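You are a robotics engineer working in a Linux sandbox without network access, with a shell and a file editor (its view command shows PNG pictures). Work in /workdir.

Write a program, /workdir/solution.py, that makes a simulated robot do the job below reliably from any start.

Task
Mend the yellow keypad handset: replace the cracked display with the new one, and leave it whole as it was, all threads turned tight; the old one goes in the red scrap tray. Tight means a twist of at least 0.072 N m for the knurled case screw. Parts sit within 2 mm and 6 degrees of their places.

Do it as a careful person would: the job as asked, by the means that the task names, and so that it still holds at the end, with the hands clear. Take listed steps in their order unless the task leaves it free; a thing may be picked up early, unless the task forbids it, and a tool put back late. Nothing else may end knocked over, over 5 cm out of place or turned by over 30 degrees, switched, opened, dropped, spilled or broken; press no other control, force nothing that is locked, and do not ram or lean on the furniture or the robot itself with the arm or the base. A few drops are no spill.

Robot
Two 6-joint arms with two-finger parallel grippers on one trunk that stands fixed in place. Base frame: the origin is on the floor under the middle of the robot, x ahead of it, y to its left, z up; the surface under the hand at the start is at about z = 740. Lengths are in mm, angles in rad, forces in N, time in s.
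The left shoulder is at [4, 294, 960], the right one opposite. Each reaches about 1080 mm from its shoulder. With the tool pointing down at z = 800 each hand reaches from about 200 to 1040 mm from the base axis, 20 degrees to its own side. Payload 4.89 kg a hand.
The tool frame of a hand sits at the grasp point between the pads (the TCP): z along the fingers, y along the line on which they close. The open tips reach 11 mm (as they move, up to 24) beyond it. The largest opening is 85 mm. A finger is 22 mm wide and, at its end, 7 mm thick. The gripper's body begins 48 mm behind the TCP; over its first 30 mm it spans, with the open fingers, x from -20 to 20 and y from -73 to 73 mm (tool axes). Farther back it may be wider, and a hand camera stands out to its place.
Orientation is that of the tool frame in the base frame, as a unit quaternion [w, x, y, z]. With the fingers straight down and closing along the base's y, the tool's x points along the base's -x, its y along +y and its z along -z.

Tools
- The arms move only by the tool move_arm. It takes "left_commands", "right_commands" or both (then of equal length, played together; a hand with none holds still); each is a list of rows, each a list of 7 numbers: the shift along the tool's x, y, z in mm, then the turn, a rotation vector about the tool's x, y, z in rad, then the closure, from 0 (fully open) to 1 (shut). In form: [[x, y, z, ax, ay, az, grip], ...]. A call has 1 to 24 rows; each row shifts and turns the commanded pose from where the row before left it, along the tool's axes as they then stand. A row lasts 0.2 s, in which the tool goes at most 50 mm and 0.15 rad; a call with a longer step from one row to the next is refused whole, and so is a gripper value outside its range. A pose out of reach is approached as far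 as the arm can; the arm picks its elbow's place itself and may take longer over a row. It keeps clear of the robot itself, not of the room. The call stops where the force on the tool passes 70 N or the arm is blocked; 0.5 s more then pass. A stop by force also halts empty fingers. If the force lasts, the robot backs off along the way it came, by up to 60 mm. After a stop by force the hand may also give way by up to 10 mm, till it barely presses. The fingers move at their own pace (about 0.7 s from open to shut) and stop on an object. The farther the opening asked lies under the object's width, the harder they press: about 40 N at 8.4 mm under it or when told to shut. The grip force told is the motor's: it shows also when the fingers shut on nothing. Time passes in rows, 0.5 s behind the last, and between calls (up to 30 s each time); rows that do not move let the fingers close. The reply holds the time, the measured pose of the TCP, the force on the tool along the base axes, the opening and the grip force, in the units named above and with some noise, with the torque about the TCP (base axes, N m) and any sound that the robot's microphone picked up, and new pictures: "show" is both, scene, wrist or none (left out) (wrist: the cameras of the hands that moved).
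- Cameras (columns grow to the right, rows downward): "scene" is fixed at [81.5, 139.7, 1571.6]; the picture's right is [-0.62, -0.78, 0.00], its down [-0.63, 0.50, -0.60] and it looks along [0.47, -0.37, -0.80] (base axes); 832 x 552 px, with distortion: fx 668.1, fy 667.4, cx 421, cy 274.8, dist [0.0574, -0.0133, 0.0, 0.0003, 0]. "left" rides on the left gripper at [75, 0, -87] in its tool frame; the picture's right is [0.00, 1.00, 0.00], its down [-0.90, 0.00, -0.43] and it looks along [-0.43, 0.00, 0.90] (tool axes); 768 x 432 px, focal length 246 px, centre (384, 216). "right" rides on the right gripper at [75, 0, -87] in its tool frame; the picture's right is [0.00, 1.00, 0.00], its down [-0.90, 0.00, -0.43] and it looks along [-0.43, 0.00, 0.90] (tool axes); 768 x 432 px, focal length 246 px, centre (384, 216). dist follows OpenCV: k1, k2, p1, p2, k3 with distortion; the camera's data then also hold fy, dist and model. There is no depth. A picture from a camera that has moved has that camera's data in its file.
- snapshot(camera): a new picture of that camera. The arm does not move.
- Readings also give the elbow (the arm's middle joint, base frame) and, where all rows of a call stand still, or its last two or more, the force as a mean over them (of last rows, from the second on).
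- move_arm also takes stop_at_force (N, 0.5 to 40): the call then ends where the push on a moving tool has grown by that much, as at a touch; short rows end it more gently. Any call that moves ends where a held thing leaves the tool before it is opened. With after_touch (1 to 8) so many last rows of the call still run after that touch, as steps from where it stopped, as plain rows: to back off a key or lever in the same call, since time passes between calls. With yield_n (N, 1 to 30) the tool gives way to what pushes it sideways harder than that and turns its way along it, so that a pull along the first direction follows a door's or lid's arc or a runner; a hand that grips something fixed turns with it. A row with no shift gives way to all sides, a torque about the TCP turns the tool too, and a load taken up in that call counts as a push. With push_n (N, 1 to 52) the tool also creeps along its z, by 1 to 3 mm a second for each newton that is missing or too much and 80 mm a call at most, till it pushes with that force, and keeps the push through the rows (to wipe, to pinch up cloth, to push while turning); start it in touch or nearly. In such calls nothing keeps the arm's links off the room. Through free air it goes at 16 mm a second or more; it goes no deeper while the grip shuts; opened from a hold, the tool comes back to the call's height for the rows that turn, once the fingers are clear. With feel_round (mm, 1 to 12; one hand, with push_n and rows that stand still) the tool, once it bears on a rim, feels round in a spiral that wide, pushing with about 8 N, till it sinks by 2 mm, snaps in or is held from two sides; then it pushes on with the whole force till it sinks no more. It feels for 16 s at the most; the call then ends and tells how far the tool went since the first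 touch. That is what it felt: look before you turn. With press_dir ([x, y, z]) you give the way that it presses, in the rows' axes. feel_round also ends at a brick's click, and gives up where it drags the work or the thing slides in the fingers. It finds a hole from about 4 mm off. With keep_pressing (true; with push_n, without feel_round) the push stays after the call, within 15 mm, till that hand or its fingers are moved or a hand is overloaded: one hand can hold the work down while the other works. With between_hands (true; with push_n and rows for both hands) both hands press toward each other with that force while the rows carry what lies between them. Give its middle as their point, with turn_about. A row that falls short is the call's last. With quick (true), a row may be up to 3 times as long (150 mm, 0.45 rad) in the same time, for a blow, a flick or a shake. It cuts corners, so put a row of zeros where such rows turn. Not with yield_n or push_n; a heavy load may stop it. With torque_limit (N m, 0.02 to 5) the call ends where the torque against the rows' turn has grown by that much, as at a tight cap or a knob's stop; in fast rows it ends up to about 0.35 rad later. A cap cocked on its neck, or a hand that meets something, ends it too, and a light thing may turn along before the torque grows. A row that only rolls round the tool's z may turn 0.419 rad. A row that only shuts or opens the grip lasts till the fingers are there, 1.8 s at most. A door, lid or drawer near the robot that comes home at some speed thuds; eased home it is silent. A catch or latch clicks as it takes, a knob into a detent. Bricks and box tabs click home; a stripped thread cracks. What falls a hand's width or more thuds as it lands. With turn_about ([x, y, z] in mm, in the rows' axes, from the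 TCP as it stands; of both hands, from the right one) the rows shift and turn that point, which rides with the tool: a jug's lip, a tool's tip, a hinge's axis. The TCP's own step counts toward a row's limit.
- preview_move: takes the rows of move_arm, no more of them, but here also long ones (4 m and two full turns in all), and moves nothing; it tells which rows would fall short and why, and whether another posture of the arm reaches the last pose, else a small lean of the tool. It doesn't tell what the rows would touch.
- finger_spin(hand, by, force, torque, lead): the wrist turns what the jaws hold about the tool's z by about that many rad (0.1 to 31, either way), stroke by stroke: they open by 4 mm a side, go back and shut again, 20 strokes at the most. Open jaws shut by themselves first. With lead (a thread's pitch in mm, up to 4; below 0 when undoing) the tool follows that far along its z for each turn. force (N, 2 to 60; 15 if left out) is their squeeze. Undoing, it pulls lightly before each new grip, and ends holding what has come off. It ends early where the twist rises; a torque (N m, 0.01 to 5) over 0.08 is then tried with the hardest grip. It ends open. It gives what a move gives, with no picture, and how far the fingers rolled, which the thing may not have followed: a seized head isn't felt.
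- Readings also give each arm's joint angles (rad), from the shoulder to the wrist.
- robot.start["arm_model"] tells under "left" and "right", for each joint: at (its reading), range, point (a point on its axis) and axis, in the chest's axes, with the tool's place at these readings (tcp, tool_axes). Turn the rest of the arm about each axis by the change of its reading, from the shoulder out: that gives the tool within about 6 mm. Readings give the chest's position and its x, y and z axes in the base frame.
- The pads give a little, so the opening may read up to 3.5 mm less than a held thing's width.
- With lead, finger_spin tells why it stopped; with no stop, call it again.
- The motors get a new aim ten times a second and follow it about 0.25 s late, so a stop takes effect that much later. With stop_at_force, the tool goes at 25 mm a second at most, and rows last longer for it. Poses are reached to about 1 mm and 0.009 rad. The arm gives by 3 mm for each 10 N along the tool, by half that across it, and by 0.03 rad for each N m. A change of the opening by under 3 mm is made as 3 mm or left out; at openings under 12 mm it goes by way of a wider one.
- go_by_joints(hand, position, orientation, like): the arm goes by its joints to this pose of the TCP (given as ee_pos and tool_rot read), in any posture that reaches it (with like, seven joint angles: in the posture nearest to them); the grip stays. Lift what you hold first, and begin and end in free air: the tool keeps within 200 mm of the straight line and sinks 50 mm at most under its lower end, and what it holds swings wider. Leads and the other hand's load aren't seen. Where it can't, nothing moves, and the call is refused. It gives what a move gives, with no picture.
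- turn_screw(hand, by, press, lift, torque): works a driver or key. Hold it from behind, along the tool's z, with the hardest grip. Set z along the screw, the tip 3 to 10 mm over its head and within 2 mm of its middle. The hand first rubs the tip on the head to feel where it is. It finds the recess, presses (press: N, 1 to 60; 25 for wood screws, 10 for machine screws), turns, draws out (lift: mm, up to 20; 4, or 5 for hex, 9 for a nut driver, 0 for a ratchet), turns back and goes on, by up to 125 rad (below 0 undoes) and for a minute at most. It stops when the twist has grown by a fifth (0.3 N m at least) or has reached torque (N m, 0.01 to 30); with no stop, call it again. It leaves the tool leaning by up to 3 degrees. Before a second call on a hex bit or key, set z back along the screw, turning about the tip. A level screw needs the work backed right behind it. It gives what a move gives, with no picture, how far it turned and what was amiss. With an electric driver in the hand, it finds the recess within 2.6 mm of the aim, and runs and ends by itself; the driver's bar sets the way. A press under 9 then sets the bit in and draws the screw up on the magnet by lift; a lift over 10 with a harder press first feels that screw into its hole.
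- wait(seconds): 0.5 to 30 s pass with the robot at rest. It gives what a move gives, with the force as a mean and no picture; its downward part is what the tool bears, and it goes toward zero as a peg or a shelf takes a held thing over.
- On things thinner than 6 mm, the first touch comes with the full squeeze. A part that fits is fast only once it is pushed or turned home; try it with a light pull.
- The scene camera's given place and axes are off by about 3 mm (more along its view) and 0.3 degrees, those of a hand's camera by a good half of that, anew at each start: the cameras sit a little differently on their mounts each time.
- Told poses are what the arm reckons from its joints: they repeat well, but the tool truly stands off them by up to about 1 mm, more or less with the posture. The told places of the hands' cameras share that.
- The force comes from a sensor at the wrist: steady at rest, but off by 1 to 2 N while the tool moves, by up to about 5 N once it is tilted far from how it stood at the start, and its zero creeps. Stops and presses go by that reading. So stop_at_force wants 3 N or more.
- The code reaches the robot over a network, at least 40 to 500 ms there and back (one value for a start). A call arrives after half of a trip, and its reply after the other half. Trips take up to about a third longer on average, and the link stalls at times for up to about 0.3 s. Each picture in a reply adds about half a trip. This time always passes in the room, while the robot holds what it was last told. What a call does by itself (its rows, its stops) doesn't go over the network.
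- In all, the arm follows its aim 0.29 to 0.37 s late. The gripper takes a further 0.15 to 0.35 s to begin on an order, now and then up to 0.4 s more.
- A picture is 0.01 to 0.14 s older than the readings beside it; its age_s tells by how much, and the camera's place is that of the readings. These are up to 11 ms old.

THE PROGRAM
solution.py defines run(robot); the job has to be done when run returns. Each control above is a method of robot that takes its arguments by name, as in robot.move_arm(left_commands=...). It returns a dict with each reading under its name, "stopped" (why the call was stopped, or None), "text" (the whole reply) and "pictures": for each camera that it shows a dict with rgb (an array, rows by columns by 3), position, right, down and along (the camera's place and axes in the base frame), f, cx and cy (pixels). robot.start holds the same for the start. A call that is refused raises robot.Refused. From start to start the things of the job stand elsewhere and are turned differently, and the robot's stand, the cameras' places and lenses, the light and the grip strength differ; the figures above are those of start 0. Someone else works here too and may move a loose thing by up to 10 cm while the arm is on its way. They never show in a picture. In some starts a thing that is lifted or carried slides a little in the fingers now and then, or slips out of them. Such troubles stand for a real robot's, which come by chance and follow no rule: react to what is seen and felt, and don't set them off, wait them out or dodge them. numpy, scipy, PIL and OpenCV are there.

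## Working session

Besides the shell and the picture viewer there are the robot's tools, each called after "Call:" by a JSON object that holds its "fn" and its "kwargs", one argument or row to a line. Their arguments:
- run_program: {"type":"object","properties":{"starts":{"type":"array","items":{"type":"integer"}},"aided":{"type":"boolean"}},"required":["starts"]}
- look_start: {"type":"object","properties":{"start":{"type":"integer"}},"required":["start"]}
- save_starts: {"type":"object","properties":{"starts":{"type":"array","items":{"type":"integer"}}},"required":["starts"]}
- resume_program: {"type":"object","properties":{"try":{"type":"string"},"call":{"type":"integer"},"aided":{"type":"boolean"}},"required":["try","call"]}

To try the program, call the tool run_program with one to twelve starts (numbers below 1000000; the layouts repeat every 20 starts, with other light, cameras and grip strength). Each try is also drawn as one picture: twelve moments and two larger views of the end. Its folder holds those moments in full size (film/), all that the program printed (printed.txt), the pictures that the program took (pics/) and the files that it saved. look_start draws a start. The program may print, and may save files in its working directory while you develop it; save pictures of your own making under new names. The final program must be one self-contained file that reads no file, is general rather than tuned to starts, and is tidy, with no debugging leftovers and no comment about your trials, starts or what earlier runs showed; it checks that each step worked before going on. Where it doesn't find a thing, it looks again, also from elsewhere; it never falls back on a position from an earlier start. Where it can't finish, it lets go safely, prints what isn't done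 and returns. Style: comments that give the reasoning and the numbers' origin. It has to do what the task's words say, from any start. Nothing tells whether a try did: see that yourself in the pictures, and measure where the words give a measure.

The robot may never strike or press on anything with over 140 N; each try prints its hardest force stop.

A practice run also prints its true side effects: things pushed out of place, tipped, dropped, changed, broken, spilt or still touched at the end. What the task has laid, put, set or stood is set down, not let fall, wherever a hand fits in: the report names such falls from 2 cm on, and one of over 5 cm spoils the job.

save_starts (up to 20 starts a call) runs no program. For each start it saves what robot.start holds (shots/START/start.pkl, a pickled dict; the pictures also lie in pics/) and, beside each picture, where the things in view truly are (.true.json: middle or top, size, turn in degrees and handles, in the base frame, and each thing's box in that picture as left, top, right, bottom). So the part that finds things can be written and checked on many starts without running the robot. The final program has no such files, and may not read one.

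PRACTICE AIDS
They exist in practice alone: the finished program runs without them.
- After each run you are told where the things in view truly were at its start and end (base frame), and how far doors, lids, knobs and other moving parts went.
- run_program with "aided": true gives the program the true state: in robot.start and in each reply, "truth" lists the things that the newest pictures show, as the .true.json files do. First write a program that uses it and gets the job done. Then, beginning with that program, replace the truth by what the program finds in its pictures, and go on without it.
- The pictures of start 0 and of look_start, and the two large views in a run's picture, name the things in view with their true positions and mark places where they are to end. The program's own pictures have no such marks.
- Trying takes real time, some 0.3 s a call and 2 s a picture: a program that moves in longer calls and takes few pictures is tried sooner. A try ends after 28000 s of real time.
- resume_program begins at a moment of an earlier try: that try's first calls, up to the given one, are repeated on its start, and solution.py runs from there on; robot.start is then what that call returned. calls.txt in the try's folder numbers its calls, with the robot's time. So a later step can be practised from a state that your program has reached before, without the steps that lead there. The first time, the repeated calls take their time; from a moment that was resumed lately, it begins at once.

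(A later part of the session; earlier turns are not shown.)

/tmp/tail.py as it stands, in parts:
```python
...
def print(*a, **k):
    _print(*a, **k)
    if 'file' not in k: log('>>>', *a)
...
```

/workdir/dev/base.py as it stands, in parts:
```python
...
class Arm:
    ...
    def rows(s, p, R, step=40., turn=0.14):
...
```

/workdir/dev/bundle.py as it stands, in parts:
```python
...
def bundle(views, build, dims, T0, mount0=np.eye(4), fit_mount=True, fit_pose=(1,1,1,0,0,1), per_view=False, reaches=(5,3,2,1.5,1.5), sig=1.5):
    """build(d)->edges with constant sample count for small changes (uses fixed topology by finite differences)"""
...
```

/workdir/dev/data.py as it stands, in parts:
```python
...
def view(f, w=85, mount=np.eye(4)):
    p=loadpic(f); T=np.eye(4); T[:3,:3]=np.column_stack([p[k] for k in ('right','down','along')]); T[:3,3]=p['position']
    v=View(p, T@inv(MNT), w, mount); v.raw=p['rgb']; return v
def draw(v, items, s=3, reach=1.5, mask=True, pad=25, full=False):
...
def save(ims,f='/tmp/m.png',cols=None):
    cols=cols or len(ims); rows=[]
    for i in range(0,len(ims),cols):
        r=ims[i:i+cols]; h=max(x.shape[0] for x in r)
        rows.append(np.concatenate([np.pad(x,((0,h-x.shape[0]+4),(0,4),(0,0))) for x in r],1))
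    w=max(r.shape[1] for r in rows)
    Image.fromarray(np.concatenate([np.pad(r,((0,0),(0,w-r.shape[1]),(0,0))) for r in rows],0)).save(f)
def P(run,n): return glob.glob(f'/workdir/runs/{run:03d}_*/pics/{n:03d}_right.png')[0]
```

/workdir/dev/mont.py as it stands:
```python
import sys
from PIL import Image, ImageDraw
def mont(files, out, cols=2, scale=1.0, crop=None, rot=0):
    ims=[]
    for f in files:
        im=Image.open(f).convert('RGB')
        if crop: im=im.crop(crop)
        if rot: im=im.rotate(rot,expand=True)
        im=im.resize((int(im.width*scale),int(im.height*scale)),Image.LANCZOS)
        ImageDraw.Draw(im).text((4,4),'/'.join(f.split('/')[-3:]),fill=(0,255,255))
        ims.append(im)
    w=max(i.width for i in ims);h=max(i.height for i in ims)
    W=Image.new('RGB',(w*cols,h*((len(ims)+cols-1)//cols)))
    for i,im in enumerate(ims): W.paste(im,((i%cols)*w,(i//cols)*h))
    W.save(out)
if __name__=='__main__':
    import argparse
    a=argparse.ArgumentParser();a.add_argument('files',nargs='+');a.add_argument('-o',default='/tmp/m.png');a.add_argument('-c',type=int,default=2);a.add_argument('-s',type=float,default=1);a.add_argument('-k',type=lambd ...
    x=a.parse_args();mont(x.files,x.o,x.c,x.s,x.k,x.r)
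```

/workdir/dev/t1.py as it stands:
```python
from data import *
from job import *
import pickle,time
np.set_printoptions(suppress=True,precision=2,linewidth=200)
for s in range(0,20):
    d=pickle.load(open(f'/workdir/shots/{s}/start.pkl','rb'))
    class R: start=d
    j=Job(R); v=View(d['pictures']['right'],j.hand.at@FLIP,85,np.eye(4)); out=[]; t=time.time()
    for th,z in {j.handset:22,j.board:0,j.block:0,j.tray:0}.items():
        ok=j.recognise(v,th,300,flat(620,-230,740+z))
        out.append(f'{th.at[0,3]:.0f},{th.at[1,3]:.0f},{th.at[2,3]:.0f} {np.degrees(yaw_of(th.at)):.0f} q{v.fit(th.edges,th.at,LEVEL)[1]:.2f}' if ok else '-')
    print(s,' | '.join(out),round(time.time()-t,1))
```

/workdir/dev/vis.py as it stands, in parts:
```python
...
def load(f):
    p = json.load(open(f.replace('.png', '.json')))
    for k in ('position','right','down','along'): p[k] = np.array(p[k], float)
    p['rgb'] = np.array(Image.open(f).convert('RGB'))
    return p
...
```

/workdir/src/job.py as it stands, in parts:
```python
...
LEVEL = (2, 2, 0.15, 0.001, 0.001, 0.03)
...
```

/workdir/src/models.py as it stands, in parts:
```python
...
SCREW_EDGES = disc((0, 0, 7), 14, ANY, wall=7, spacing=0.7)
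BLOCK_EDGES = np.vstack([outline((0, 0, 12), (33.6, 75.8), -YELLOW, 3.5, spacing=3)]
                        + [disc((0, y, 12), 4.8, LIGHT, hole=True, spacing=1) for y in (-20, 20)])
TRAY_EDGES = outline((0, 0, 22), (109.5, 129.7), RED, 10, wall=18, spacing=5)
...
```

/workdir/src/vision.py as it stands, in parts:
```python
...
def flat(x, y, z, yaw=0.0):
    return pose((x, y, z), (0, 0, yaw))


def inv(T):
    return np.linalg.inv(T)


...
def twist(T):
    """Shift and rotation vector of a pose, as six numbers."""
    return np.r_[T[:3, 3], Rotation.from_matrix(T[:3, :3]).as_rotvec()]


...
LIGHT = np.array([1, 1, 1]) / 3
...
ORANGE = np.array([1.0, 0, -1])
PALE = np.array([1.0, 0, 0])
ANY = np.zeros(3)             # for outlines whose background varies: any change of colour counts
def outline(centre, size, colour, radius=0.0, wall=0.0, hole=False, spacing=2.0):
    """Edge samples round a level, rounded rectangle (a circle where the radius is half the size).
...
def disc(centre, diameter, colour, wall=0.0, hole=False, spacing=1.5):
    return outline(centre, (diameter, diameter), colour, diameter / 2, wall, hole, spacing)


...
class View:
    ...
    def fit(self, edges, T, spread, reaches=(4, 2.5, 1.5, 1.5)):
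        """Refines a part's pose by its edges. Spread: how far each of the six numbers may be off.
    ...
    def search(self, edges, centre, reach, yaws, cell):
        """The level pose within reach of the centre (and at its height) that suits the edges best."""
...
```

```bash
cd /workdir; ls runs/011_start22 runs/011_start22/pics; cut -c1-250 runs/011_start22/debug.txt
```

```text
runs/011_start22:
calls.txt
debug.txt
film
film.png
pics
printed.txt
solution.py
state_0.pkl
state_19.pkl
state_9.pkl

runs/011_start22/pics:
000_left.json
000_left.png
000_right.json
000_right.png
000_scene.json
000_scene.png
004_right.json
004_right.png
007_right.json
007_right.png
009_right.json
009_right.png
012_right.json
012_right.png
014_right.json
014_right.png
017_right.json
017_right.png
019_right.json
019_right.png
027_right.json
027_right.png
049_right.json
049_right.png
055_right.json
055_right.png
057_right.json
057_right.png
079_right.json
079_right.png
081_right.json
081_right.png
083_right.json
083_right.png
085_right.json
085_right.png
==== step 0 at call 0
#1 t=2.7 survey n=10 [449.70 300.60 1060.10 | -2 -0 0] F=[0.4, -0.4, -0.2] Tz=-0.01 w=85.1 ff=0.0 q7=-0.038 
#2 t=5.2 survey n=9 [609.60 -229.20 1059.40 | -4 0 0] F=[-0.7, 0.0, -0.1] Tz=-0.01 w=85.1 ff=0.0 q7=0.103 
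#3 PIC look<look<survey
      truth: new display 560,-123,752 y2 t0; lay retainer 685,-260,762 y0 t0; keypad 657,-260,767 y0 t0;  front cover 685,-260,762 y0 t0; d case screw 624,-260,768 y0 t0; d case screw 746,-260,768 y0 t0; cked display 705,-260,762 y0 t0; handset body 
      fit 564 ['LEVEL'] [609.46 -229.60 762.00 | -0 -0 23] q=0.04 d=[-0.54 0.40 -0.00 | -0 -0 23]
      fit 564 ['LOOSE'] [608.90 -229.81 761.72 | -25 1 39] q=0.05 d=[-0.57 -0.20 -0.28 | -25 1 16]
      fit 564 ['LEVEL'] [685.96 -263.21 762.02 | -0 -0 -1] q=0.90 d=[0.96 -0.24 0.02 | -0 -0 -32]
      fit 564 ['LEVEL'] [686.02 -263.28 762.03 | -0 0 3140] q=0.60 d=[-0.05 0.07 0.02 | -0 0 -1]
      fit 564 ['LOOSE'] [685.70 -263.20 763.15 | 4 -5 3140] q=0.59 d=[0.31 -0.07 1.11 | -3 -2 -0]
      fit BOARD_EDGES ['LEVEL'] [610.00 -232.41 740.00 | 0 -0 2] q=0.06 d=[0.00 -2.41 -0.00 | 0 -0 2]
      fit BOARD_EDGES ['LOOSE'] [610.01 -232.95 739.91 | 17 1 8] q=0.07 d=[0.00 -0.53 -0.09 | 17 1 6]
      fit BOARD_EDGES ['LEVEL'] [658.92 -61.84 740.03 | 0 -0 38] q=1.00 d=[0.93 0.12 0.03 | 0 -0 -15]
      fit BOARD_EDGES ['LEVEL'] [658.90 -61.93 740.06 | 0 0 -3105] q=0.50 d=[0.02 0.10 0.03 | -0 0 -1]
      fit BOARD_EDGES ['LOOSE'] [658.88 -62.20 740.57 | 0 5 -3105] q=0.50 d=[0.03 0.27 0.51 | -3 0 0]
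      fit BLOCK_EDGES ['LEVEL'] [615.76 -230.17 740.01 | -0 0 13] q=0.00 d=[5.76 -0.17 0.01 | -0 0 13]
      fit BLOCK_EDGES ['LOOSE'] [615.76 -230.17 740.01 | -0 0 13] q=0.00 d=[0.00 -0.00 0.00 | 0 0 -0]
      fit BLOCK_EDGES ['LEVEL'] [585.94 -413.29 740.00 | -0 -0 -2] q=0.31 d=[-0.06 -0.29 0.00 | -0 -0 -2]
      fit BLOCK_EDGES ['LOOSE'] [585.41 -413.53 742.07 | -49 3 -16] q=0.28 d=[-0.53 -0.24 2.07 | -49 3 -14]
      fit TRAY_EDGES ['LEVEL'] [610.00 -230.00 740.00 | 0 0 0] q=0.00 d=[0.00 0.00 0.00 | 0 0 0]
      fit TRAY_EDGES ['LOOSE'] [610.00 -230.00 740.00 | 0 0 0] q=0.00 d=[0.00 0.00 0.00 | 0 0 0]
      fit TRAY_EDGES ['LEVEL'] [730.82 -444.58 740.01 | 0 0 3] q=0.56 d=[3.76 -1.72 0.01 | 0 0 -33]
      fit TRAY_EDGES ['LOOSE'] [730.76 -447.40 738.76 | 65 3 3] q=0.81 d=[-0.07 -2.82 -1.26 | 65 3 -1]
#4 t=10.9 survey n=6 [499.80 -350.00 1060.40 | -2 -2 0] F=[0.4, 0.4, -0.5] Tz=0.0 w=85.1 ff=0.1 q7=-0.148 
#5 PIC look<look<survey
      truth: new display 560,-123,752 y2 t0; lay retainer 685,-260,762 y0 t0; keypad 657,-260,767 y0 t0;  front cover 685,-260,762 y0 t0; d case screw 624,-260,768 y0 t0; d case screw 746,-260,768 y0 t0; cked display 705,-260,762 y0 t0; screw block 5
      fit BLOCK_EDGES ['LEVEL'] [500.00 -350.00 740.00 | 0 0 0] q=0.00 d=[0.00 0.00 0.00 | 0 0 0]
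      fit BLOCK_EDGES ['LOOSE'] [500.00 -350.00 740.00 | 0 0 0] q=0.00 d=[0.00 0.00 0.00 | 0 0 0]
      fit BLOCK_EDGES ['LEVEL'] [586.47 -413.48 740.00 | 0 -0 -1] q=0.31 d=[-0.53 -0.48 -0.00 | 0 -0 -1]
      fit BLOCK_EDGES ['LOOSE'] [586.39 -413.50 740.15 | -2 -1 -2] q=0.31 d=[-0.08 -0.03 0.15 | -2 -1 -1]
#6 t=13.7 survey n=9 [559.80 -79.10 1059.60 | -4 0 0] F=[0.0, -0.1, -0.2] Tz=0.01 w=85.1 ff=0.1 q7=0.375 
#7 PIC look<look<survey
      truth: new display 560,-123,752 y2 t0; lay retainer 685,-260,762 y0 t0; keypad 657,-260,767 y0 t0;  front cover 685,-260,762 y0 t0; d case screw 624,-260,768 y0 t0; d case screw 746,-260,768 y0 t0; cked display 705,-260,762 y0 t0; spares board 
      fit BLOCK_EDGES ['LEVEL'] [560.00 -80.00 740.00 | 0 0 0] q=0.00 d=[0.00 0.00 0.00 | 0 0 0]
      fit BLOCK_EDGES ['LOOSE'] [560.00 -80.00 740.00 | 0 0 0] q=0.00 d=[0.00 0.00 0.00 | 0 0 0]
      fit BLOCK_EDGES ['LEVEL'] [556.08 186.33 740.00 | -0 -0 -428] q=0.12 d=[-0.55 -0.99 -0.00 | -0 -0 0]
      fit BLOCK_EDGES ['LOOSE'] [555.10 185.86 737.71 | -35 7 -422] q=0.16 d=[-0.70 -0.84 -2.29 | -35 -0 6]
#8 t=16.6 survey n=10 [600.00 -250.10 1060.20 | 0 -2 1572] F=[-0.3, 0.5, 0.0] Tz=-0.01 w=85.1 ff=0.1 q7=-1.506 
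#9 PIC look<look<survey
      truth: new display 560,-123,752 y2 t0; lay retainer 685,-260,762 y0 t0; keypad 657,-260,767 y0 t0;  front cover 685,-260,762 y0 t0; d case screw 624,-260,768 y0 t0; d case screw 746,-260,768 y0 t0; cked display 705,-260,762 y0 t0; handset body 
      fit BLOCK_EDGES ['LEVEL'] [600.00 -250.00 740.00 | 0 0 0] q=0.00 d=[0.00 0.00 0.00 | 0 0 0]
      fit BLOCK_EDGES ['LOOSE'] [600.00 -250.00 740.00 | 0 0 0] q=0.00 d=[0.00 0.00 0.00 | 0 0 0]
      fit BLOCK_EDGES ['LEVEL'] [587.64 -410.22 740.00 | 0 -0 -3] q=0.60 d=[-0.36 -1.22 -0.00 | 0 -0 -3]
      fit BLOCK_EDGES ['LOOSE'] [587.65 -410.53 738.49 | 1 -9 -4] q=0.63 d=[0.01 -0.31 -1.51 | 1 -9 -1]
>>> done: find the handset and the fixtures
==== step 1 at call 9
#10 t=18.9 gauge n=7 [685.30 -263.30 811.70 | 0 -2 1572] F=[0.4, 0.2, 0.1] Tz=0.0 w=85.1 ff=0.0 q7=-1.536 
#11 PIC look<look<gauge
      truth: new display 560,-123,752 y2 t0; lay retainer 685,-260,762 y0 t0; keypad 657,-260,767 y0 t0; iece capsule 732,-260,767 y0 t0;  front cover 685,-260,762 y0 t0; d case screw 624,-260,768 y0 t0; d case screw 746,-260,768 y0 t0; cked display 
#12 t=21.7 gauge n=10 [686.70 -263.40 811.80 | -7 -0 -1572] F=[-0.4, 0.3, -0.2] Tz=-0.01 w=85.1 ff=0.0 q7=1.609 
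#13 PIC look<look<gauge
      truth: new display 560,-123,752 y2 t0; lay retainer 685,-260,762 y0 t0; keypad 657,-260,767 y0 t0; iece capsule 732,-260,767 y0 t0;  front cover 685,-260,762 y0 t0; d case screw 624,-260,768 y0 t0; d case screw 746,-260,768 y0 t0; cked display 
#14 t=23.8 gauge n=6 [685.70 -263.20 812.30 | 2 4 0] F=[0.3, 0.5, 0.2] Tz=0.01 w=85.1 ff=0.0 q7=0.035 
#15 PIC look<look<gauge
      truth: new display 560,-123,752 y2 t0; lay retainer 685,-260,762 y0 t0; keypad 657,-260,767 y0 t0; iece capsule 732,-260,767 y0 t0;  front cover 685,-260,762 y0 t0; d case screw 624,-260,768 y0 t0; d case screw 746,-260,768 y0 t0; cked display 
      fit 564 ['LEVEL'] [685.76 -263.26 762.23 | -0 -1 -1] q=0.93 d=[-0.21 -0.05 0.22 | -0 -1 0]
      fit 564 ['LEVEL'] [685.80 -263.27 762.37 | -2 0 3141] q=0.54 d=[-0.04 0.02 0.13 | 0 0 0]
      fit 564 ['LOOSE'] [685.75 -263.27 762.45 | -4 0 3141] q=0.53 d=[0.04 -0.00 0.09 | 0 2 0]
      calibrate mount [2.32 -0.01 0.09 | 3 1 -1] at [685.30 -260.82 762.00 | -0 -0 0] q=0.90
#16 t=27.0 feel_height<gauge n=5 [624.00 -261.20 809.80 | 2 -2 0] F=[0.2, 0.3, -0.1] Tz=0.0 w=0.0 ff=33.5 q7=0.044 
#17 t=28.8 lower<feel_height<gauge n=8 [624.20 -261.10 804.80 | 2 -2 0] F=[0.0, 0.1, 1.2] Tz=0.0 w=0.0 ff=34.2 q7=0.044 ['stopped in row 6 (right hand): the force on the tool changed by as much as was asked; the commanded pose now l']
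#18 t=30.1 press<feel_height<gauge n=3 [624.20 -261.10 804.80 | 2 -2 0] F=[-0.27, 0.14, 2.89] Tz=-0.01 w=0.0 ff=31.8 q7=0.044 
      calibrate mount [2.32 0.01 0.03 | 3 1 -1] at [685.30 -260.82 762.06 | -0 -0 0] q=0.90
>>> done: gauge the camera and the height
#19 t=31.1  n=1 [623.90 -261.10 811.90 | 2 -4 0] F=[-0.1, 0.4, -0.4] Tz=-0.02 w=0.0 ff=33.7 q7=0.044 
==== step 2 at call 19
#20 t=33.0 unscrew<stow<take_out_screws n=3 [623.90 -261.10 812.00 | 2 -2 0] F=[-0.1, 0.1, -0.4] Tz=-0.02 w=22.0 ff=0.1 q7=0.044 
#21 PIC look<look<unscrew<stow<take_out_screws
      truth: new display 560,-123,752 y2 t0; lay retainer 685,-260,762 y0 t0; keypad 657,-260,767 y0 t0; iece capsule 732,-260,767 y0 t0;  front cover 685,-260,762 y0 t0; d case screw 624,-260,768 y0 t0; d case screw 746,-260,768 y0 t0; cked display 
      fit COVER_EDGES ['LEVEL'] [685.52 -260.64 762.03 | 0 0 -0] q=0.94 d=[0.22 0.18 -0.03 | 0 0 -0]
#22 t=36.4 unscrew<stow<take_out_screws n=13 [624.90 -260.40 799.40 | -3 -3 -2905] F=[-0.03, 0.28, 0.11] Tz=0.01 w=22.0 ff=0.0 q7=2.95 
#23 t=40.9 unscrew<stow<take_out_screws n=16 [625.00 -260.70 799.10 | -3 3 2997] F=[0.2, 0.8, -0.7] Tz=-0.02 w=13.6 ff=41.2 q7=-2.953 
#24 t=45.2 unscrew<stow<take_out_screws n=16 [625.20 -260.80 799.30 | -0 -6 -2911] F=[-0.2, 0.2, -0.5] Tz=-0.01 w=22.4 ff=0.0 q7=2.957 
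#25 t=49.5 unscrew<stow<take_out_screws n=16 [625.10 -260.50 799.90 | -6 3 3006] F=[0.5, 0.6, 1.8] Tz=-0.01 w=13.6 ff=42.1 q7=-2.96 
#26 t=53.8 unscrew<stow<take_out_screws n=16 [624.90 -260.90 799.00 | 3 6 -2915] F=[0.2, 0.5, 0.0] Tz=-0.01 w=22.0 ff=0.0 q7=2.957 
#27 t=58.3 unscrew<stow<take_out_screws n=16 [625.10 -260.10 799.60 | -6 -0 3002] F=[1.4, 2.3, 2.3] Tz=-0.02 w=13.6 ff=41.9 q7=-2.957 
#28 t=62.6 unscrew<stow<take_out_screws n=16 [624.70 -260.60 798.90 | -3 -0 -2913] F=[-0.1, 0.3, -0.2] Tz=0.0 w=22.0 ff=0.0 q7=2.958 
#29 t=66.9 unscrew<stow<take_out_screws n=16 [624.60 -260.60 799.60 | 0 3 3002] F=[-0.4, 0.2, 2.2] Tz=-0.02 w=13.6 ff=41.8 q7=-2.957 
#30 t=71.2 unscrew<stow<take_out_screws n=16 [624.90 -260.60 798.80 | -6 3 -2915] F=[0.1, 0.2, 0.0] Tz=-0.02 w=22.4 ff=0.0 q7=2.958 
#31 t=75.7 unscrew<stow<take_out_screws n=16 [624.80 -260.50 799.70 | 3 -3 3004] F=[-0.6, 0.4, 1.7] Tz=-0.02 w=13.2 ff=41.6 q7=-2.96 
#32 t=80.0 unscrew<stow<take_out_screws n=16 [624.80 -260.80 799.20 | -3 -3 -2913] F=[-0.3, 0.4, -0.2] Tz=-0.01 w=22.4 ff=0.0 q7=2.958 
#33 t=84.2 unscrew<stow<take_out_screws n=16 [625.10 -260.60 799.40 | 0 -3 2993] F=[-0.1, 0.4, -0.2] Tz=-0.01 w=13.6 ff=41.9 q7=-2.95 
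#34 t=86.2 unscrew<stow<take_out_screws n=6 [624.90 -260.90 803.00 | 0 -3 2991] F=[-0.2, 0.16, -0.66] Tz=-0.01 w=13.6 ff=41.5 q7=-2.948 
#35 t=90.4 enter<stow<take_out_screws n=18 [587.60 -430.20 812.10 | -2 0 -4] F=[0.0, 0.5, -0.5] Tz=-0.01 w=13.6 ff=41.5 q7=-0.272 
#36 PIC look<look<enter<stow<take_out_screws
      truth: new display 560,-123,752 y2 t0; lay retainer 685,-260,762 y0 t0; keypad 657,-260,767 y0 t0;  front cover 685,-260,762 y0 t0; d case screw 588,-430,784 y59 t0; d case screw 746,-260,768 y0 t0; cked display 705,-260,762 y0 t0; screw block 
      fit BLOCK_EDGES ['LEVEL'] [585.29 -411.00 740.05 | -0 0 -5] q=0.60 d=[-2.36 -0.79 -0.01 | -0 0 -3]
#37 t=92.3 enter<stow<take_out_screws n=5 [585.60 -430.90 782.50 | -2 0 -4] F=[0.0, 0.1, 0.0] Tz=0.01 w=13.6 ff=41.8 q7=-0.274 
#38 t=94.3 lower<enter<stow<take_out_screws n=6 [585.40 -431.00 776.40 | -2 0 -4] F=[-3.7, 1.1, 10.3] Tz=0.04 w=13.6 ff=42.1 q7=-0.276 ['stopped in row 6 (right hand): the force on the tool changed by as much as was asked; the commanded pose now l']
#39 t=95.6 press<enter<stow<take_out_screws n=3 [585.40 -431.00 776.30 | -2 0 -4] F=[-0.66, 0.41, 2.91] Tz=0.02 w=13.6 ff=42.1 q7=-0.276 
#40 t=97.7 stow<take_out_screws n=5 [585.10 -431.10 811.90 | -2 0 -4] F=[-0.3, -0.1, -0.5] Tz=-0.01 w=25.3 ff=0.0 q7=-0.276 
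#41 PIC look<look<stow<take_out_screws
      truth: new display 560,-123,752 y2 t0; lay retainer 685,-260,762 y0 t0; keypad 657,-260,767 y0 t0;  front cover 685,-260,762 y0 t0; d case screw 585,-425,746 y60 t0; d case screw 746,-260,768 y0 t0; cked display 705,-260,762 y0 t0; screw block 
      fit SCREW_EDGES ['LEVEL'] [585.61 -429.74 752.06 | -0 0 -5] q=0.38 d=[0.42 1.26 0.00 | -0 0 0]
      fit SCREW_EDGES ['LEVEL'] [586.02 -426.18 752.05 | -0 -0 -0] q=0.69 d=[-0.16 -0.18 -0.01 | -0 -0 -0]
      fit SCREW_EDGES ['LEVEL'] [590.97 -426.07 742.07 | 0 0 -0] q=0.98 d=[-0.21 -0.07 0.01 | 0 0 -0]
      fit SCREW_EDGES ['LEVEL'] [586.32 -426.21 751.05 | -0 -0 0] q=0.97 d=[0.14 -0.21 -0.01 | -0 -0 0]
#42 t=100.3 unscrew<stow<take_out_screws n=9 [746.50 -260.50 812.10 | -2 2 -4] F=[-0.6, -0.5, 0.0] Tz=0.0 w=22.0 ff=0.0 q7=0.04 
#43 PIC look<look<unscrew<stow<take_out_screws
      truth: new display 560,-123,752 y2 t0; lay retainer 685,-260,762 y0 t0; keypad 657,-260,767 y0 t0; iece capsule 732,-260,767 y0 t0;  front cover 685,-260,762 y0 t0; d case screw 585,-425,746 y60 t0; d case screw 746,-260,768 y0 t0; cked display
      fit COVER_EDGES ['LEVEL'] [685.39 -260.66 762.08 | -0 -0 5] q=0.97 d=[-0.13 -0.02 0.02 | -0 -0 5]
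#44 t=103.8 unscrew<stow<take_out_screws n=13 [746.50 -260.30 799.30 | -3 6 -2911] F=[-0.03, 0.18, 0.38] Tz=0.0 w=22.0 ff=0.0 q7=2.948 
#45 t=108.3 unscrew<stow<take_out_screws n=16 [746.70 -260.30 799.90 | 3 -6 2991] F=[-0.3, 0.2, 3.0] Tz=-0.01 w=13.6 ff=42.0 q7=-2.955 
#46 t=112.7 unscrew<stow<take_out_screws n=16 [746.60 -260.30 799.40 | -3 -3 -2919] F=[-0.2, 0.5, 0.3] Tz=-0.01 w=22.4 ff=0.0 q7=2.957 
#47 t=117.0 unscrew<stow<take_out_screws n=16 [746.40 -260.10 799.70 | 3 3 2993] F=[0.0, 0.0, 2.5] Tz=0.0 w=13.6 ff=41.7 q7=-2.957 
#48 t=121.3 unscrew<stow<take_out_screws n=16 [746.20 -260.00 799.30 | -0 -3 -2919] F=[-0.4, 0.4, -0.1] Tz=0.0 w=22.0 ff=0.0 q7=2.957 
#49 t=125.6 unscrew<stow<take_out_screws n=16 [746.30 -260.00 800.20 | -3 3 2991] F=[-0.3, 0.6, 2.5] Tz=-0.02 w=13.6 ff=42.1 q7=-2.953 
#50 t=129.9 unscrew<stow<take_out_screws n=16 [746.90 -260.30 799.20 | -3 3 -2913] F=[0.3, 0.3, -0.2] Tz=0.0 w=22.0 ff=0.0 q7=2.95 
#51 t=134.6 unscrew<stow<take_out_screws n=16 [746.60 -260.40 799.80 | -3 -0 2985] F=[0.1, 0.2, -0.4] Tz=-0.02 w=13.6 ff=42.3 q7=-2.948 
#52 t=138.8 unscrew<stow<take_out_screws n=16 [746.50 -260.40 799.50 | 3 0 -2917] F=[-0.3, 0.5, -0.3] Tz=-0.01 w=22.4 ff=0.1 q7=2.953 
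#53 t=143.2 unscrew<stow<take_out_screws n=16 [746.50 -260.40 800.10 | 0 0 2993] F=[-0.7, 0.4, 2.6] Tz=-0.01 w=13.2 ff=42.4 q7=-2.957 
#54 t=147.4 unscrew<stow<take_out_screws n=16 [746.30 -260.30 799.20 | -3 -0 -2915] F=[-0.1, 0.4, 0.3] Tz=-0.01 w=22.4 ff=0.1 q7=2.953 
#55 t=151.9 unscrew<stow<take_out_screws n=16 [746.50 -260.30 799.70 | 0 6 2991] F=[0.3, 0.3, 0.4] Tz=-0.03 w=13.6 ff=41.7 q7=-2.953 
#56 t=153.8 unscrew<stow<take_out_screws n=6 [746.50 -260.20 802.70 | 0 3 2989] F=[0.0, 0.24, -0.57] Tz=-0.02 w=13.6 ff=41.8 q7=-2.951 
#57 t=158.5 enter<stow<take_out_screws n=20 [585.50 -391.00 811.90 | 0 -0 -2] F=[0.2, 0.5, -0.3] Tz=-0.02 w=13.6 ff=41.6 q7=-0.201 
#58 PIC look<look<enter<stow<take_out_screws
      truth: new display 560,-123,752 y2 t0; lay retainer 685,-260,762 y0 t0; keypad 657,-260,767 y0 t0;  front cover 685,-260,762 y0 t0; d case screw 585,-425,746 y60 t0; d case screw 586,-391,783 y59 t0; cked display 705,-260,762 y0 t0; screw block
      fit BLOCK_EDGES ['LEVEL'] [584.55 -410.81 740.06 | 0 -0 -9] q=0.00 d=[-0.74 0.19 -0.00 | 0 -0 -3]
      fit BLOCK_EDGES ['LEVEL'] [584.55 -410.81 740.06 | 0 -0 -9] q=0.00 d=[-0.74 0.19 -0.00 | 0 -0 -3]
      fit BLOCK_EDGES ['LOOSE'] [583.76 -410.51 739.34 | -15 -11 1] q=0.00 d=[-0.79 0.29 -0.72 | -15 -11 9]
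      fit BLOCK_EDGES ['LEVEL'] [585.17 -405.21 740.06 | 0 -0 -4] q=0.18 d=[-0.11 -0.21 -0.00 | 0 -0 1]
      fit BLOCK_EDGES ['LOOSE'] [582.79 -404.66 744.58 | 37 -26 -9] q=0.22 d=[-2.38 0.53 4.52 | 37 -26 -5]
#59 t=159.8 hunt<enter<stow n=2 [585.10 -410.70 812.00 | 0 -0 0] F=[-0.5, 0.6, -0.3] Tz=-0.01 w=13.6 ff=42.1 q7=-0.239 
#60 PIC look<look<hunt<enter<stow
      truth: new display 560,-123,752 y2 t0; lay retainer 685,-260,762 y0 t0; keypad 657,-260,767 y0 t0;  front cover 685,-260,762 y0 t0; d case screw 585,-425,746 y60 t0; d case screw 585,-411,783 y59 t0; cked display 705,-260,762 y0 t0; screw block
      fit BLOCK_EDGES ['LEVEL'] [585.63 -410.86 740.06 | -0 0 -5] q=0.10 d=[0.34 0.15 0.00 | -0 0 0]
      fit BLOCK_EDGES ['LOOSE'] [585.56 -410.59 742.26 | 13 -41 -4] q=0.14 d=[-0.08 0.27 2.19 | 13 -41 1]
      fit BLOCK_EDGES ['LEVEL'] [585.03 -405.36 740.05 | -0 0 -15] q=0.34 d=[-0.25 -0.36 -0.01 | -0 0 -10]
      fit BLOCK_EDGES ['LOOSE'] [586.19 -405.20 738.08 | -36 17 -11] q=0.46 d=[1.15 0.18 -1.98 | -36 17 4]
#61 t=161.9 hunt<enter<stow n=6 [585.20 -410.60 811.70 | 0 2 1568] F=[0.2, 0.3, -0.3] Tz=0.0 w=13.6 ff=41.8 q7=-1.808 
#62 PIC look<look<hunt<enter<stow
      truth: new display 560,-123,752 y2 t0; lay retainer 685,-260,762 y0 t0; keypad 657,-260,767 y0 t0;  front cover 685,-260,762 y0 t0; d case screw 585,-425,746 y60 t0; d case screw 585,-410,783 y149 t0; cked display 705,-260,762 y0 t0; screw bloc
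      fit BLOCK_EDGES ['LEVEL'] [584.73 -410.20 740.06 | -0 -0 -4] q=0.22 d=[-0.56 0.80 0.00 | -0 -0 1]
      fit BLOCK_EDGES ['LOOSE'] [584.67 -409.95 739.75 | -1 -3 -5] q=0.20 d=[-0.06 0.24 -0.32 | -1 -3 -1]
      fit BLOCK_EDGES ['LEVEL'] [591.41 -407.47 740.06 | 0 0 -294] q=0.15 d=[0.82 -2.33 -0.00 | 0 0 -3]
      fit BLOCK_EDGES ['LOOSE'] [591.59 -407.95 742.03 | 21 -5 -287] q=0.19 d=[0.32 -0.41 1.98 | 22 -2 6]
#63 t=164.8 hunt<enter<stow n=10 [585.50 -411.00 811.90 | -2 -0 -1571] F=[0.4, 0.4, -0.1] Tz=-0.02 w=13.6 ff=41.5 q7=1.33 
#64 PIC look<look<hunt<enter<stow
      truth: new display 560,-123,752 y2 t0; lay retainer 685,-260,762 y0 t0; keypad 657,-260,767 y0 t0;  front cover 685,-260,762 y0 t0; d case screw 585,-425,746 y60 t0; d case screw 585,-411,783 y-31 t0; cked display 705,-260,762 y0 t0; screw bloc
      fit BLOCK_EDGES ['LEVEL'] [583.73 -410.82 740.06 | -0 -0 -5] q=0.25 d=[-1.56 0.17 0.00 | -0 -0 0]
      fit BLOCK_EDGES ['LOOSE'] [583.68 -410.78 740.05 | -1 -0 -7] q=0.24 d=[-0.05 0.04 -0.01 | -1 -0 -2]
      fit BLOCK_EDGES ['LEVEL'] [585.48 -405.60 740.06 | 0 -0 -8] q=0.48 d=[0.19 -0.60 -0.00 | 0 -0 -3]
      fit BLOCK_EDGES ['LOOSE'] [583.76 -404.79 737.23 | 61 6 -60] q=0.45 d=[-1.72 0.80 -2.83 | 60 6 -52]
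>>> stopped: the screw block is not to be found. Not done: take out the case screws; lift off cover and retainer; put the cracked display in the scrap tray; fit the new display; put back retainer, keypad and earpiece; put back the cover; turn the cas
#65 t=168.8 lower<withdraw n=22 [585.70 -410.90 780.60 | -2 -0 -1571] F=[0.0, 0.0, 0.8] Tz=0.0 w=13.6 ff=42.0 q7=1.33 ['stopped in row 16 (right hand): the force on the tool changed by as much as was asked; the commanded pose now ']
#66 t=171.7 withdraw n=9 [585.20 -411.20 939.80 | -2 -0 -1571] F=[-0.2, 0.4, -0.5] Tz=-0.03 w=25.3 ff=0.1 q7=1.33 
```

```bash
cd /workdir; head -12 runs/011_start22/calls.txt; tail -3 runs/011_start22/calls.txt; R=runs/011_start22/pics; python dev/mont.py $R/004_right.png $R/049_right.png $R/055_right.png $R/079_right.png -c 2 -o /tmp/m.png
```

```text
1 2.7 s move_arm
2 5.2 s move_arm
3 5.3 s snapshot
4 10.9 s move_arm
5 11.0 s snapshot
6 13.7 s move_arm
7 13.7 s snapshot
8 16.6 s move_arm
9 16.7 s snapshot
10 18.9 s move_arm
11 19.0 s snapshot
12 21.7 s move_arm
64 164.9 s snapshot
65 168.8 s move_arm
66 171.7 s move_arm
```

View /tmp/m.png

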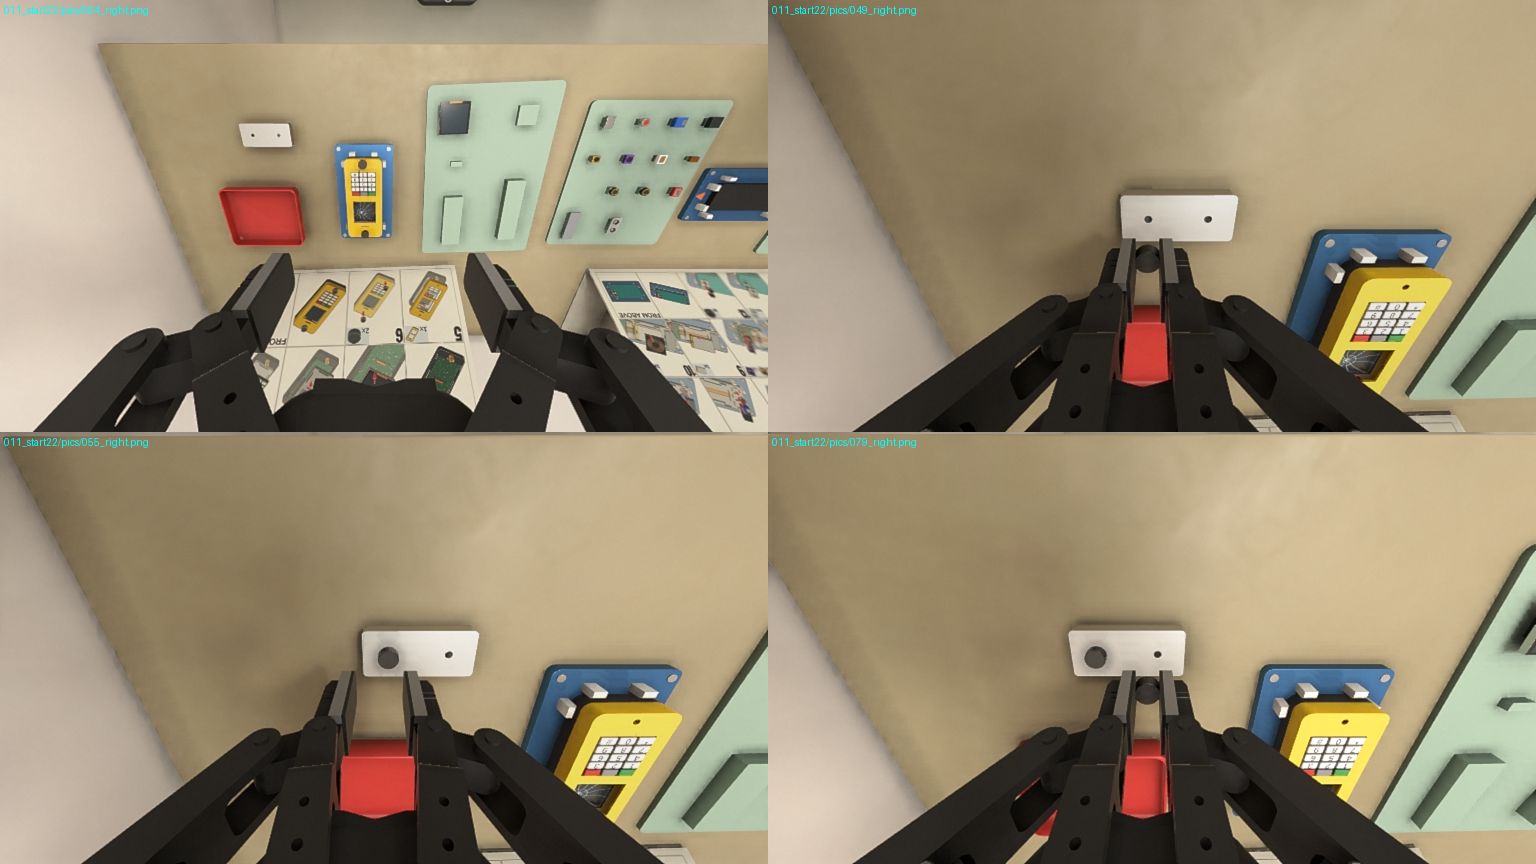

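```bash
cd /workdir/dev; cat >> data.py <<'E'
import pickle
def runviews(run):
    d=glob.glob(f'/workdir/runs/{run:03d}_*')[0]
    pics=sorted(f for f in glob.glob(d+'/pics/*_right.png') if not f.endswith('000_right.png'))
    pics.sort(key=lambda f:int(f.split('/')[-1].split('_')[0]))
    st=sorted(glob.glob(d+'/state_*.pkl'),key=lambda f:int(f.split('_')[-1][:-4]))
    mount=pickle.load(open(st[-1],'rb'))['mount']
    out={}; w=85; L=open(d+'/debug.txt').read().split('\n'); rows=[]
    for i,l in enumerate(L):
        m=re.search(r' w=([\d.]+)',l)
        if m: w=float(m.group(1))
        m=re.match(r'#(\d+) PIC (.*)',l)
        if m: rows.append((int(m.group(1)),m.group(2),w,L[i+1] if 'truth' in L[i+1] else ''))
    for (n,who,w,t),f in zip(rows,pics[len(pics)-len(rows):]):
        out[n]=(lambda f=f,w=w: view(f,w,mount)); out[n].who=who; out[n].truth=t; out[n].file=f
    return out
E
cat > b5.py <<'E'
from bundle import *
from models import *
from job import LEVEL
BLUE=np.array([0,0,1.])
R=runviews(11)
def block(d,c=BLUE): return np.vstack([outline((0,0,d['z']),(d['a'],d['b']),c,d['r'],spacing=3)]+[disc((0,y*d['y'],d['z']),d['D'],LIGHT,hole=True,spacing=1) for y in (-1,1)])
D=dict(z=12,a=34,b=76,r=3.5,y=20,D=4.6)
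vs=[R[n]() for n in (41,58,60,62,64)]; Mo=inv(vs[0].told)@vs[0].camera
M,TT,e=bundle(vs,block,D,flat(585.3,-405.3,740),Mo,False,(1,1,0,0,0,1),reaches=(3,2,1.5))
print([round(v.fit(block(D),TT[0],LEVEL)[1],2) for v in vs])
B=TT[0]
M,TT,e=bundle(vs,lambda d: disc((0,0,d['z']),d['D'],ANY,wall=7,spacing=0.7),dict(z=7.1,D=14),B@flat(0,-20,12),Mo,False,(1,1,0,0,0,0),reaches=(3,2,1.5))
print(twist(inv(B)@TT[0]))
for v in vs:
    T,q=v.fit(e,TT[0],LEVEL); print(twist(inv(B)@T)[:3],q)
save([draw(v,[(e,TT[0]),(block(D),B)],s=4,pad=10) for v in vs],cols=3)
vs=[view(P(9,n),w,np.load('mount9.npy')) for n,w in ((4,85),(6,85),(9,85),(13,85))]
bundle(vs,block,D,flat(634.4,-410.5,740),np.load('mount9.npy'),False,(1,1,0,0,0,1),reaches=(3,2,1.5))
E
python b5.py
cd /workdir; sed -i 's/^PALE = np.array(\[1.0, 0, 0\])/PALE = np.array([1.0, 0, 0])  # white on the blue cradle\nWHITE = np.array([0, 0, 1.0]) # white on the beige bench/' src/vision.py; sed -i 's/(33.6, 75.8), -YELLOW, 3.5/(34, 76), WHITE, 3.5/; s/disc((0, y, 12), 4.8/disc((0, y, 12), 4.6/' src/models.py; cd dev; python t1.py
```

```text
med |miss| 0.095 n 349 mount [ 2.321  0.01   0.031  0.003  0.001 -0.001]
  pose [ 585.318 -405.26   740.      -0.      -0.      -0.   ]
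   {'z': 11.89, 'a': 34.35, 'b': 76.35, 'r': 3.64, 'y': 20.08, 'D': 5.02}
[np.float64(0.84), np.float64(0.83), np.float64(0.85), np.float64(0.59), np.float64(0.8)]
med |miss| 0.098 n 250 mount [ 2.321  0.01   0.031  0.003  0.001 -0.001]
  pose [ 585.67  -426.094  752.      -0.      -0.      -0.   ]
   {'z': 7.22, 'D': 13.29}
[  0.354 -20.834  12.      0.      0.     -0.   ]
[  0.32  -20.99   11.998] 1.0
[  0.315 -20.821  11.997] 1.0
[  0.399 -20.778  12.003] 1.0
[  0.358 -20.787  11.999] 1.0
[  0.455 -20.811  12.   ] 0.6052631578947368
med |miss| 0.093 n 238 mount [ 0.898  0.807  0.508  0.001  0.    -0.   ]
  pose [ 634.102 -410.46   740.       0.      -0.      -0.001]
   {'z': 12.21, 'a': 34.15, 'b': 76.28, 'r': 3.49, 'y': 20.03, 'D': 5.12}
0 534,-212,762 -0 q0.70 | 524,1,736 3 q0.96 | 435,-361,740 0 q1.00 | 576,-390,743 1 q0.96 4.5
1 - | 704,-81,740 -4 q0.93 | 634,-412,740 -0 q1.00 | 776,-442,745 -0 q0.90 4.4
2 684,-261,762 -0 q0.78 | 657,-60,740 2 q0.95 | 585,-411,740 -0 q1.00 | 727,-441,745 -1 q0.91 4.7
3 - | 593,-20,740 10 q0.87 | 535,-362,740 -0 q1.00 | 676,-391,744 -0 q0.92 4.7
4 636,-211,762 0 q0.81 | 604,-3,740 -7 q0.84 | 537,-361,740 0 q1.00 | 679,-391,744 -0 q0.89 5.1
5 637,-210,762 -0 q0.78 | 586,-37,740 0 q0.99 | 538,-361,740 -0 q1.00 | 680,-391,745 -1 q0.83 4.7
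6 635,-309,762 -0 q0.79 | 596,-101,740 -5 q0.84 | 534,-460,740 -0 q0.96 | 679,-491,741 -0 q0.96 4.7
7 - | 708,-49,740 5 q0.97 | 635,-412,740 -0 q1.00 | 776,-442,743 -1 q0.79 4.8
8 - | 636,10,744 0 q0.89 | 586,-359,740 -0 q1.00 | 728,-389,746 0 q0.90 5.2
9 635,-207,762 0 q0.72 | 591,-50,744 -4 q0.95 | 535,-359,740 0 q0.91 | 677,-389,746 0 q0.89 6.0
10 - | 596,-101,740 3 q0.91 | 534,-410,740 0 q1.00 | 671,-441,743 0 q0.81 5.1
11 - | 596,-55,740 -3 q0.86 | 537,-363,740 -0 q1.00 | 676,-393,743 -1 q0.91 4.8
12 536,-209,762 0 q0.67 | 509,-34,740 -13 q0.87 | 436,-360,740 0 q0.76 | 578,-388,744 0 q0.91 4.7
13 - | 585,-20,740 -2 q0.93 | 533,-358,740 0 q1.00 | 673,-387,743 -0 q0.89 4.7
14 739,-208,762 0 q0.56 | 717,-39,743 -5 q0.92 | 637,-359,740 -0 q1.00 | 781,-390,745 -2 q0.83 4.8
15 685,-209,762 0 q0.71 | 658,-32,740 12 q0.91 | 586,-359,740 -0 q1.00 | 727,-388,745 -1 q0.88 5.3
16 534,-214,762 -0 q0.82 | 518,-38,737 9 q0.97 | 435,-362,740 0 q1.00 | 574,-391,740 -0 q0.67 5.9
17 - | 601,-34,740 12 q0.98 | 537,-364,740 0 q1.00 | 678,-393,743 1 q0.89 4.9
18 635,-210,762 0 q0.74 | 613,-19,740 9 q0.83 | 535,-361,740 -0 q1.00 | 677,-391,745 1 q0.89 5.1
19 686,-260,762 0 q0.65 | 654,-56,740 -2 q0.85 | 585,-410,740 -0 q1.00 | 729,-440,744 -1 q0.91 4.6
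```

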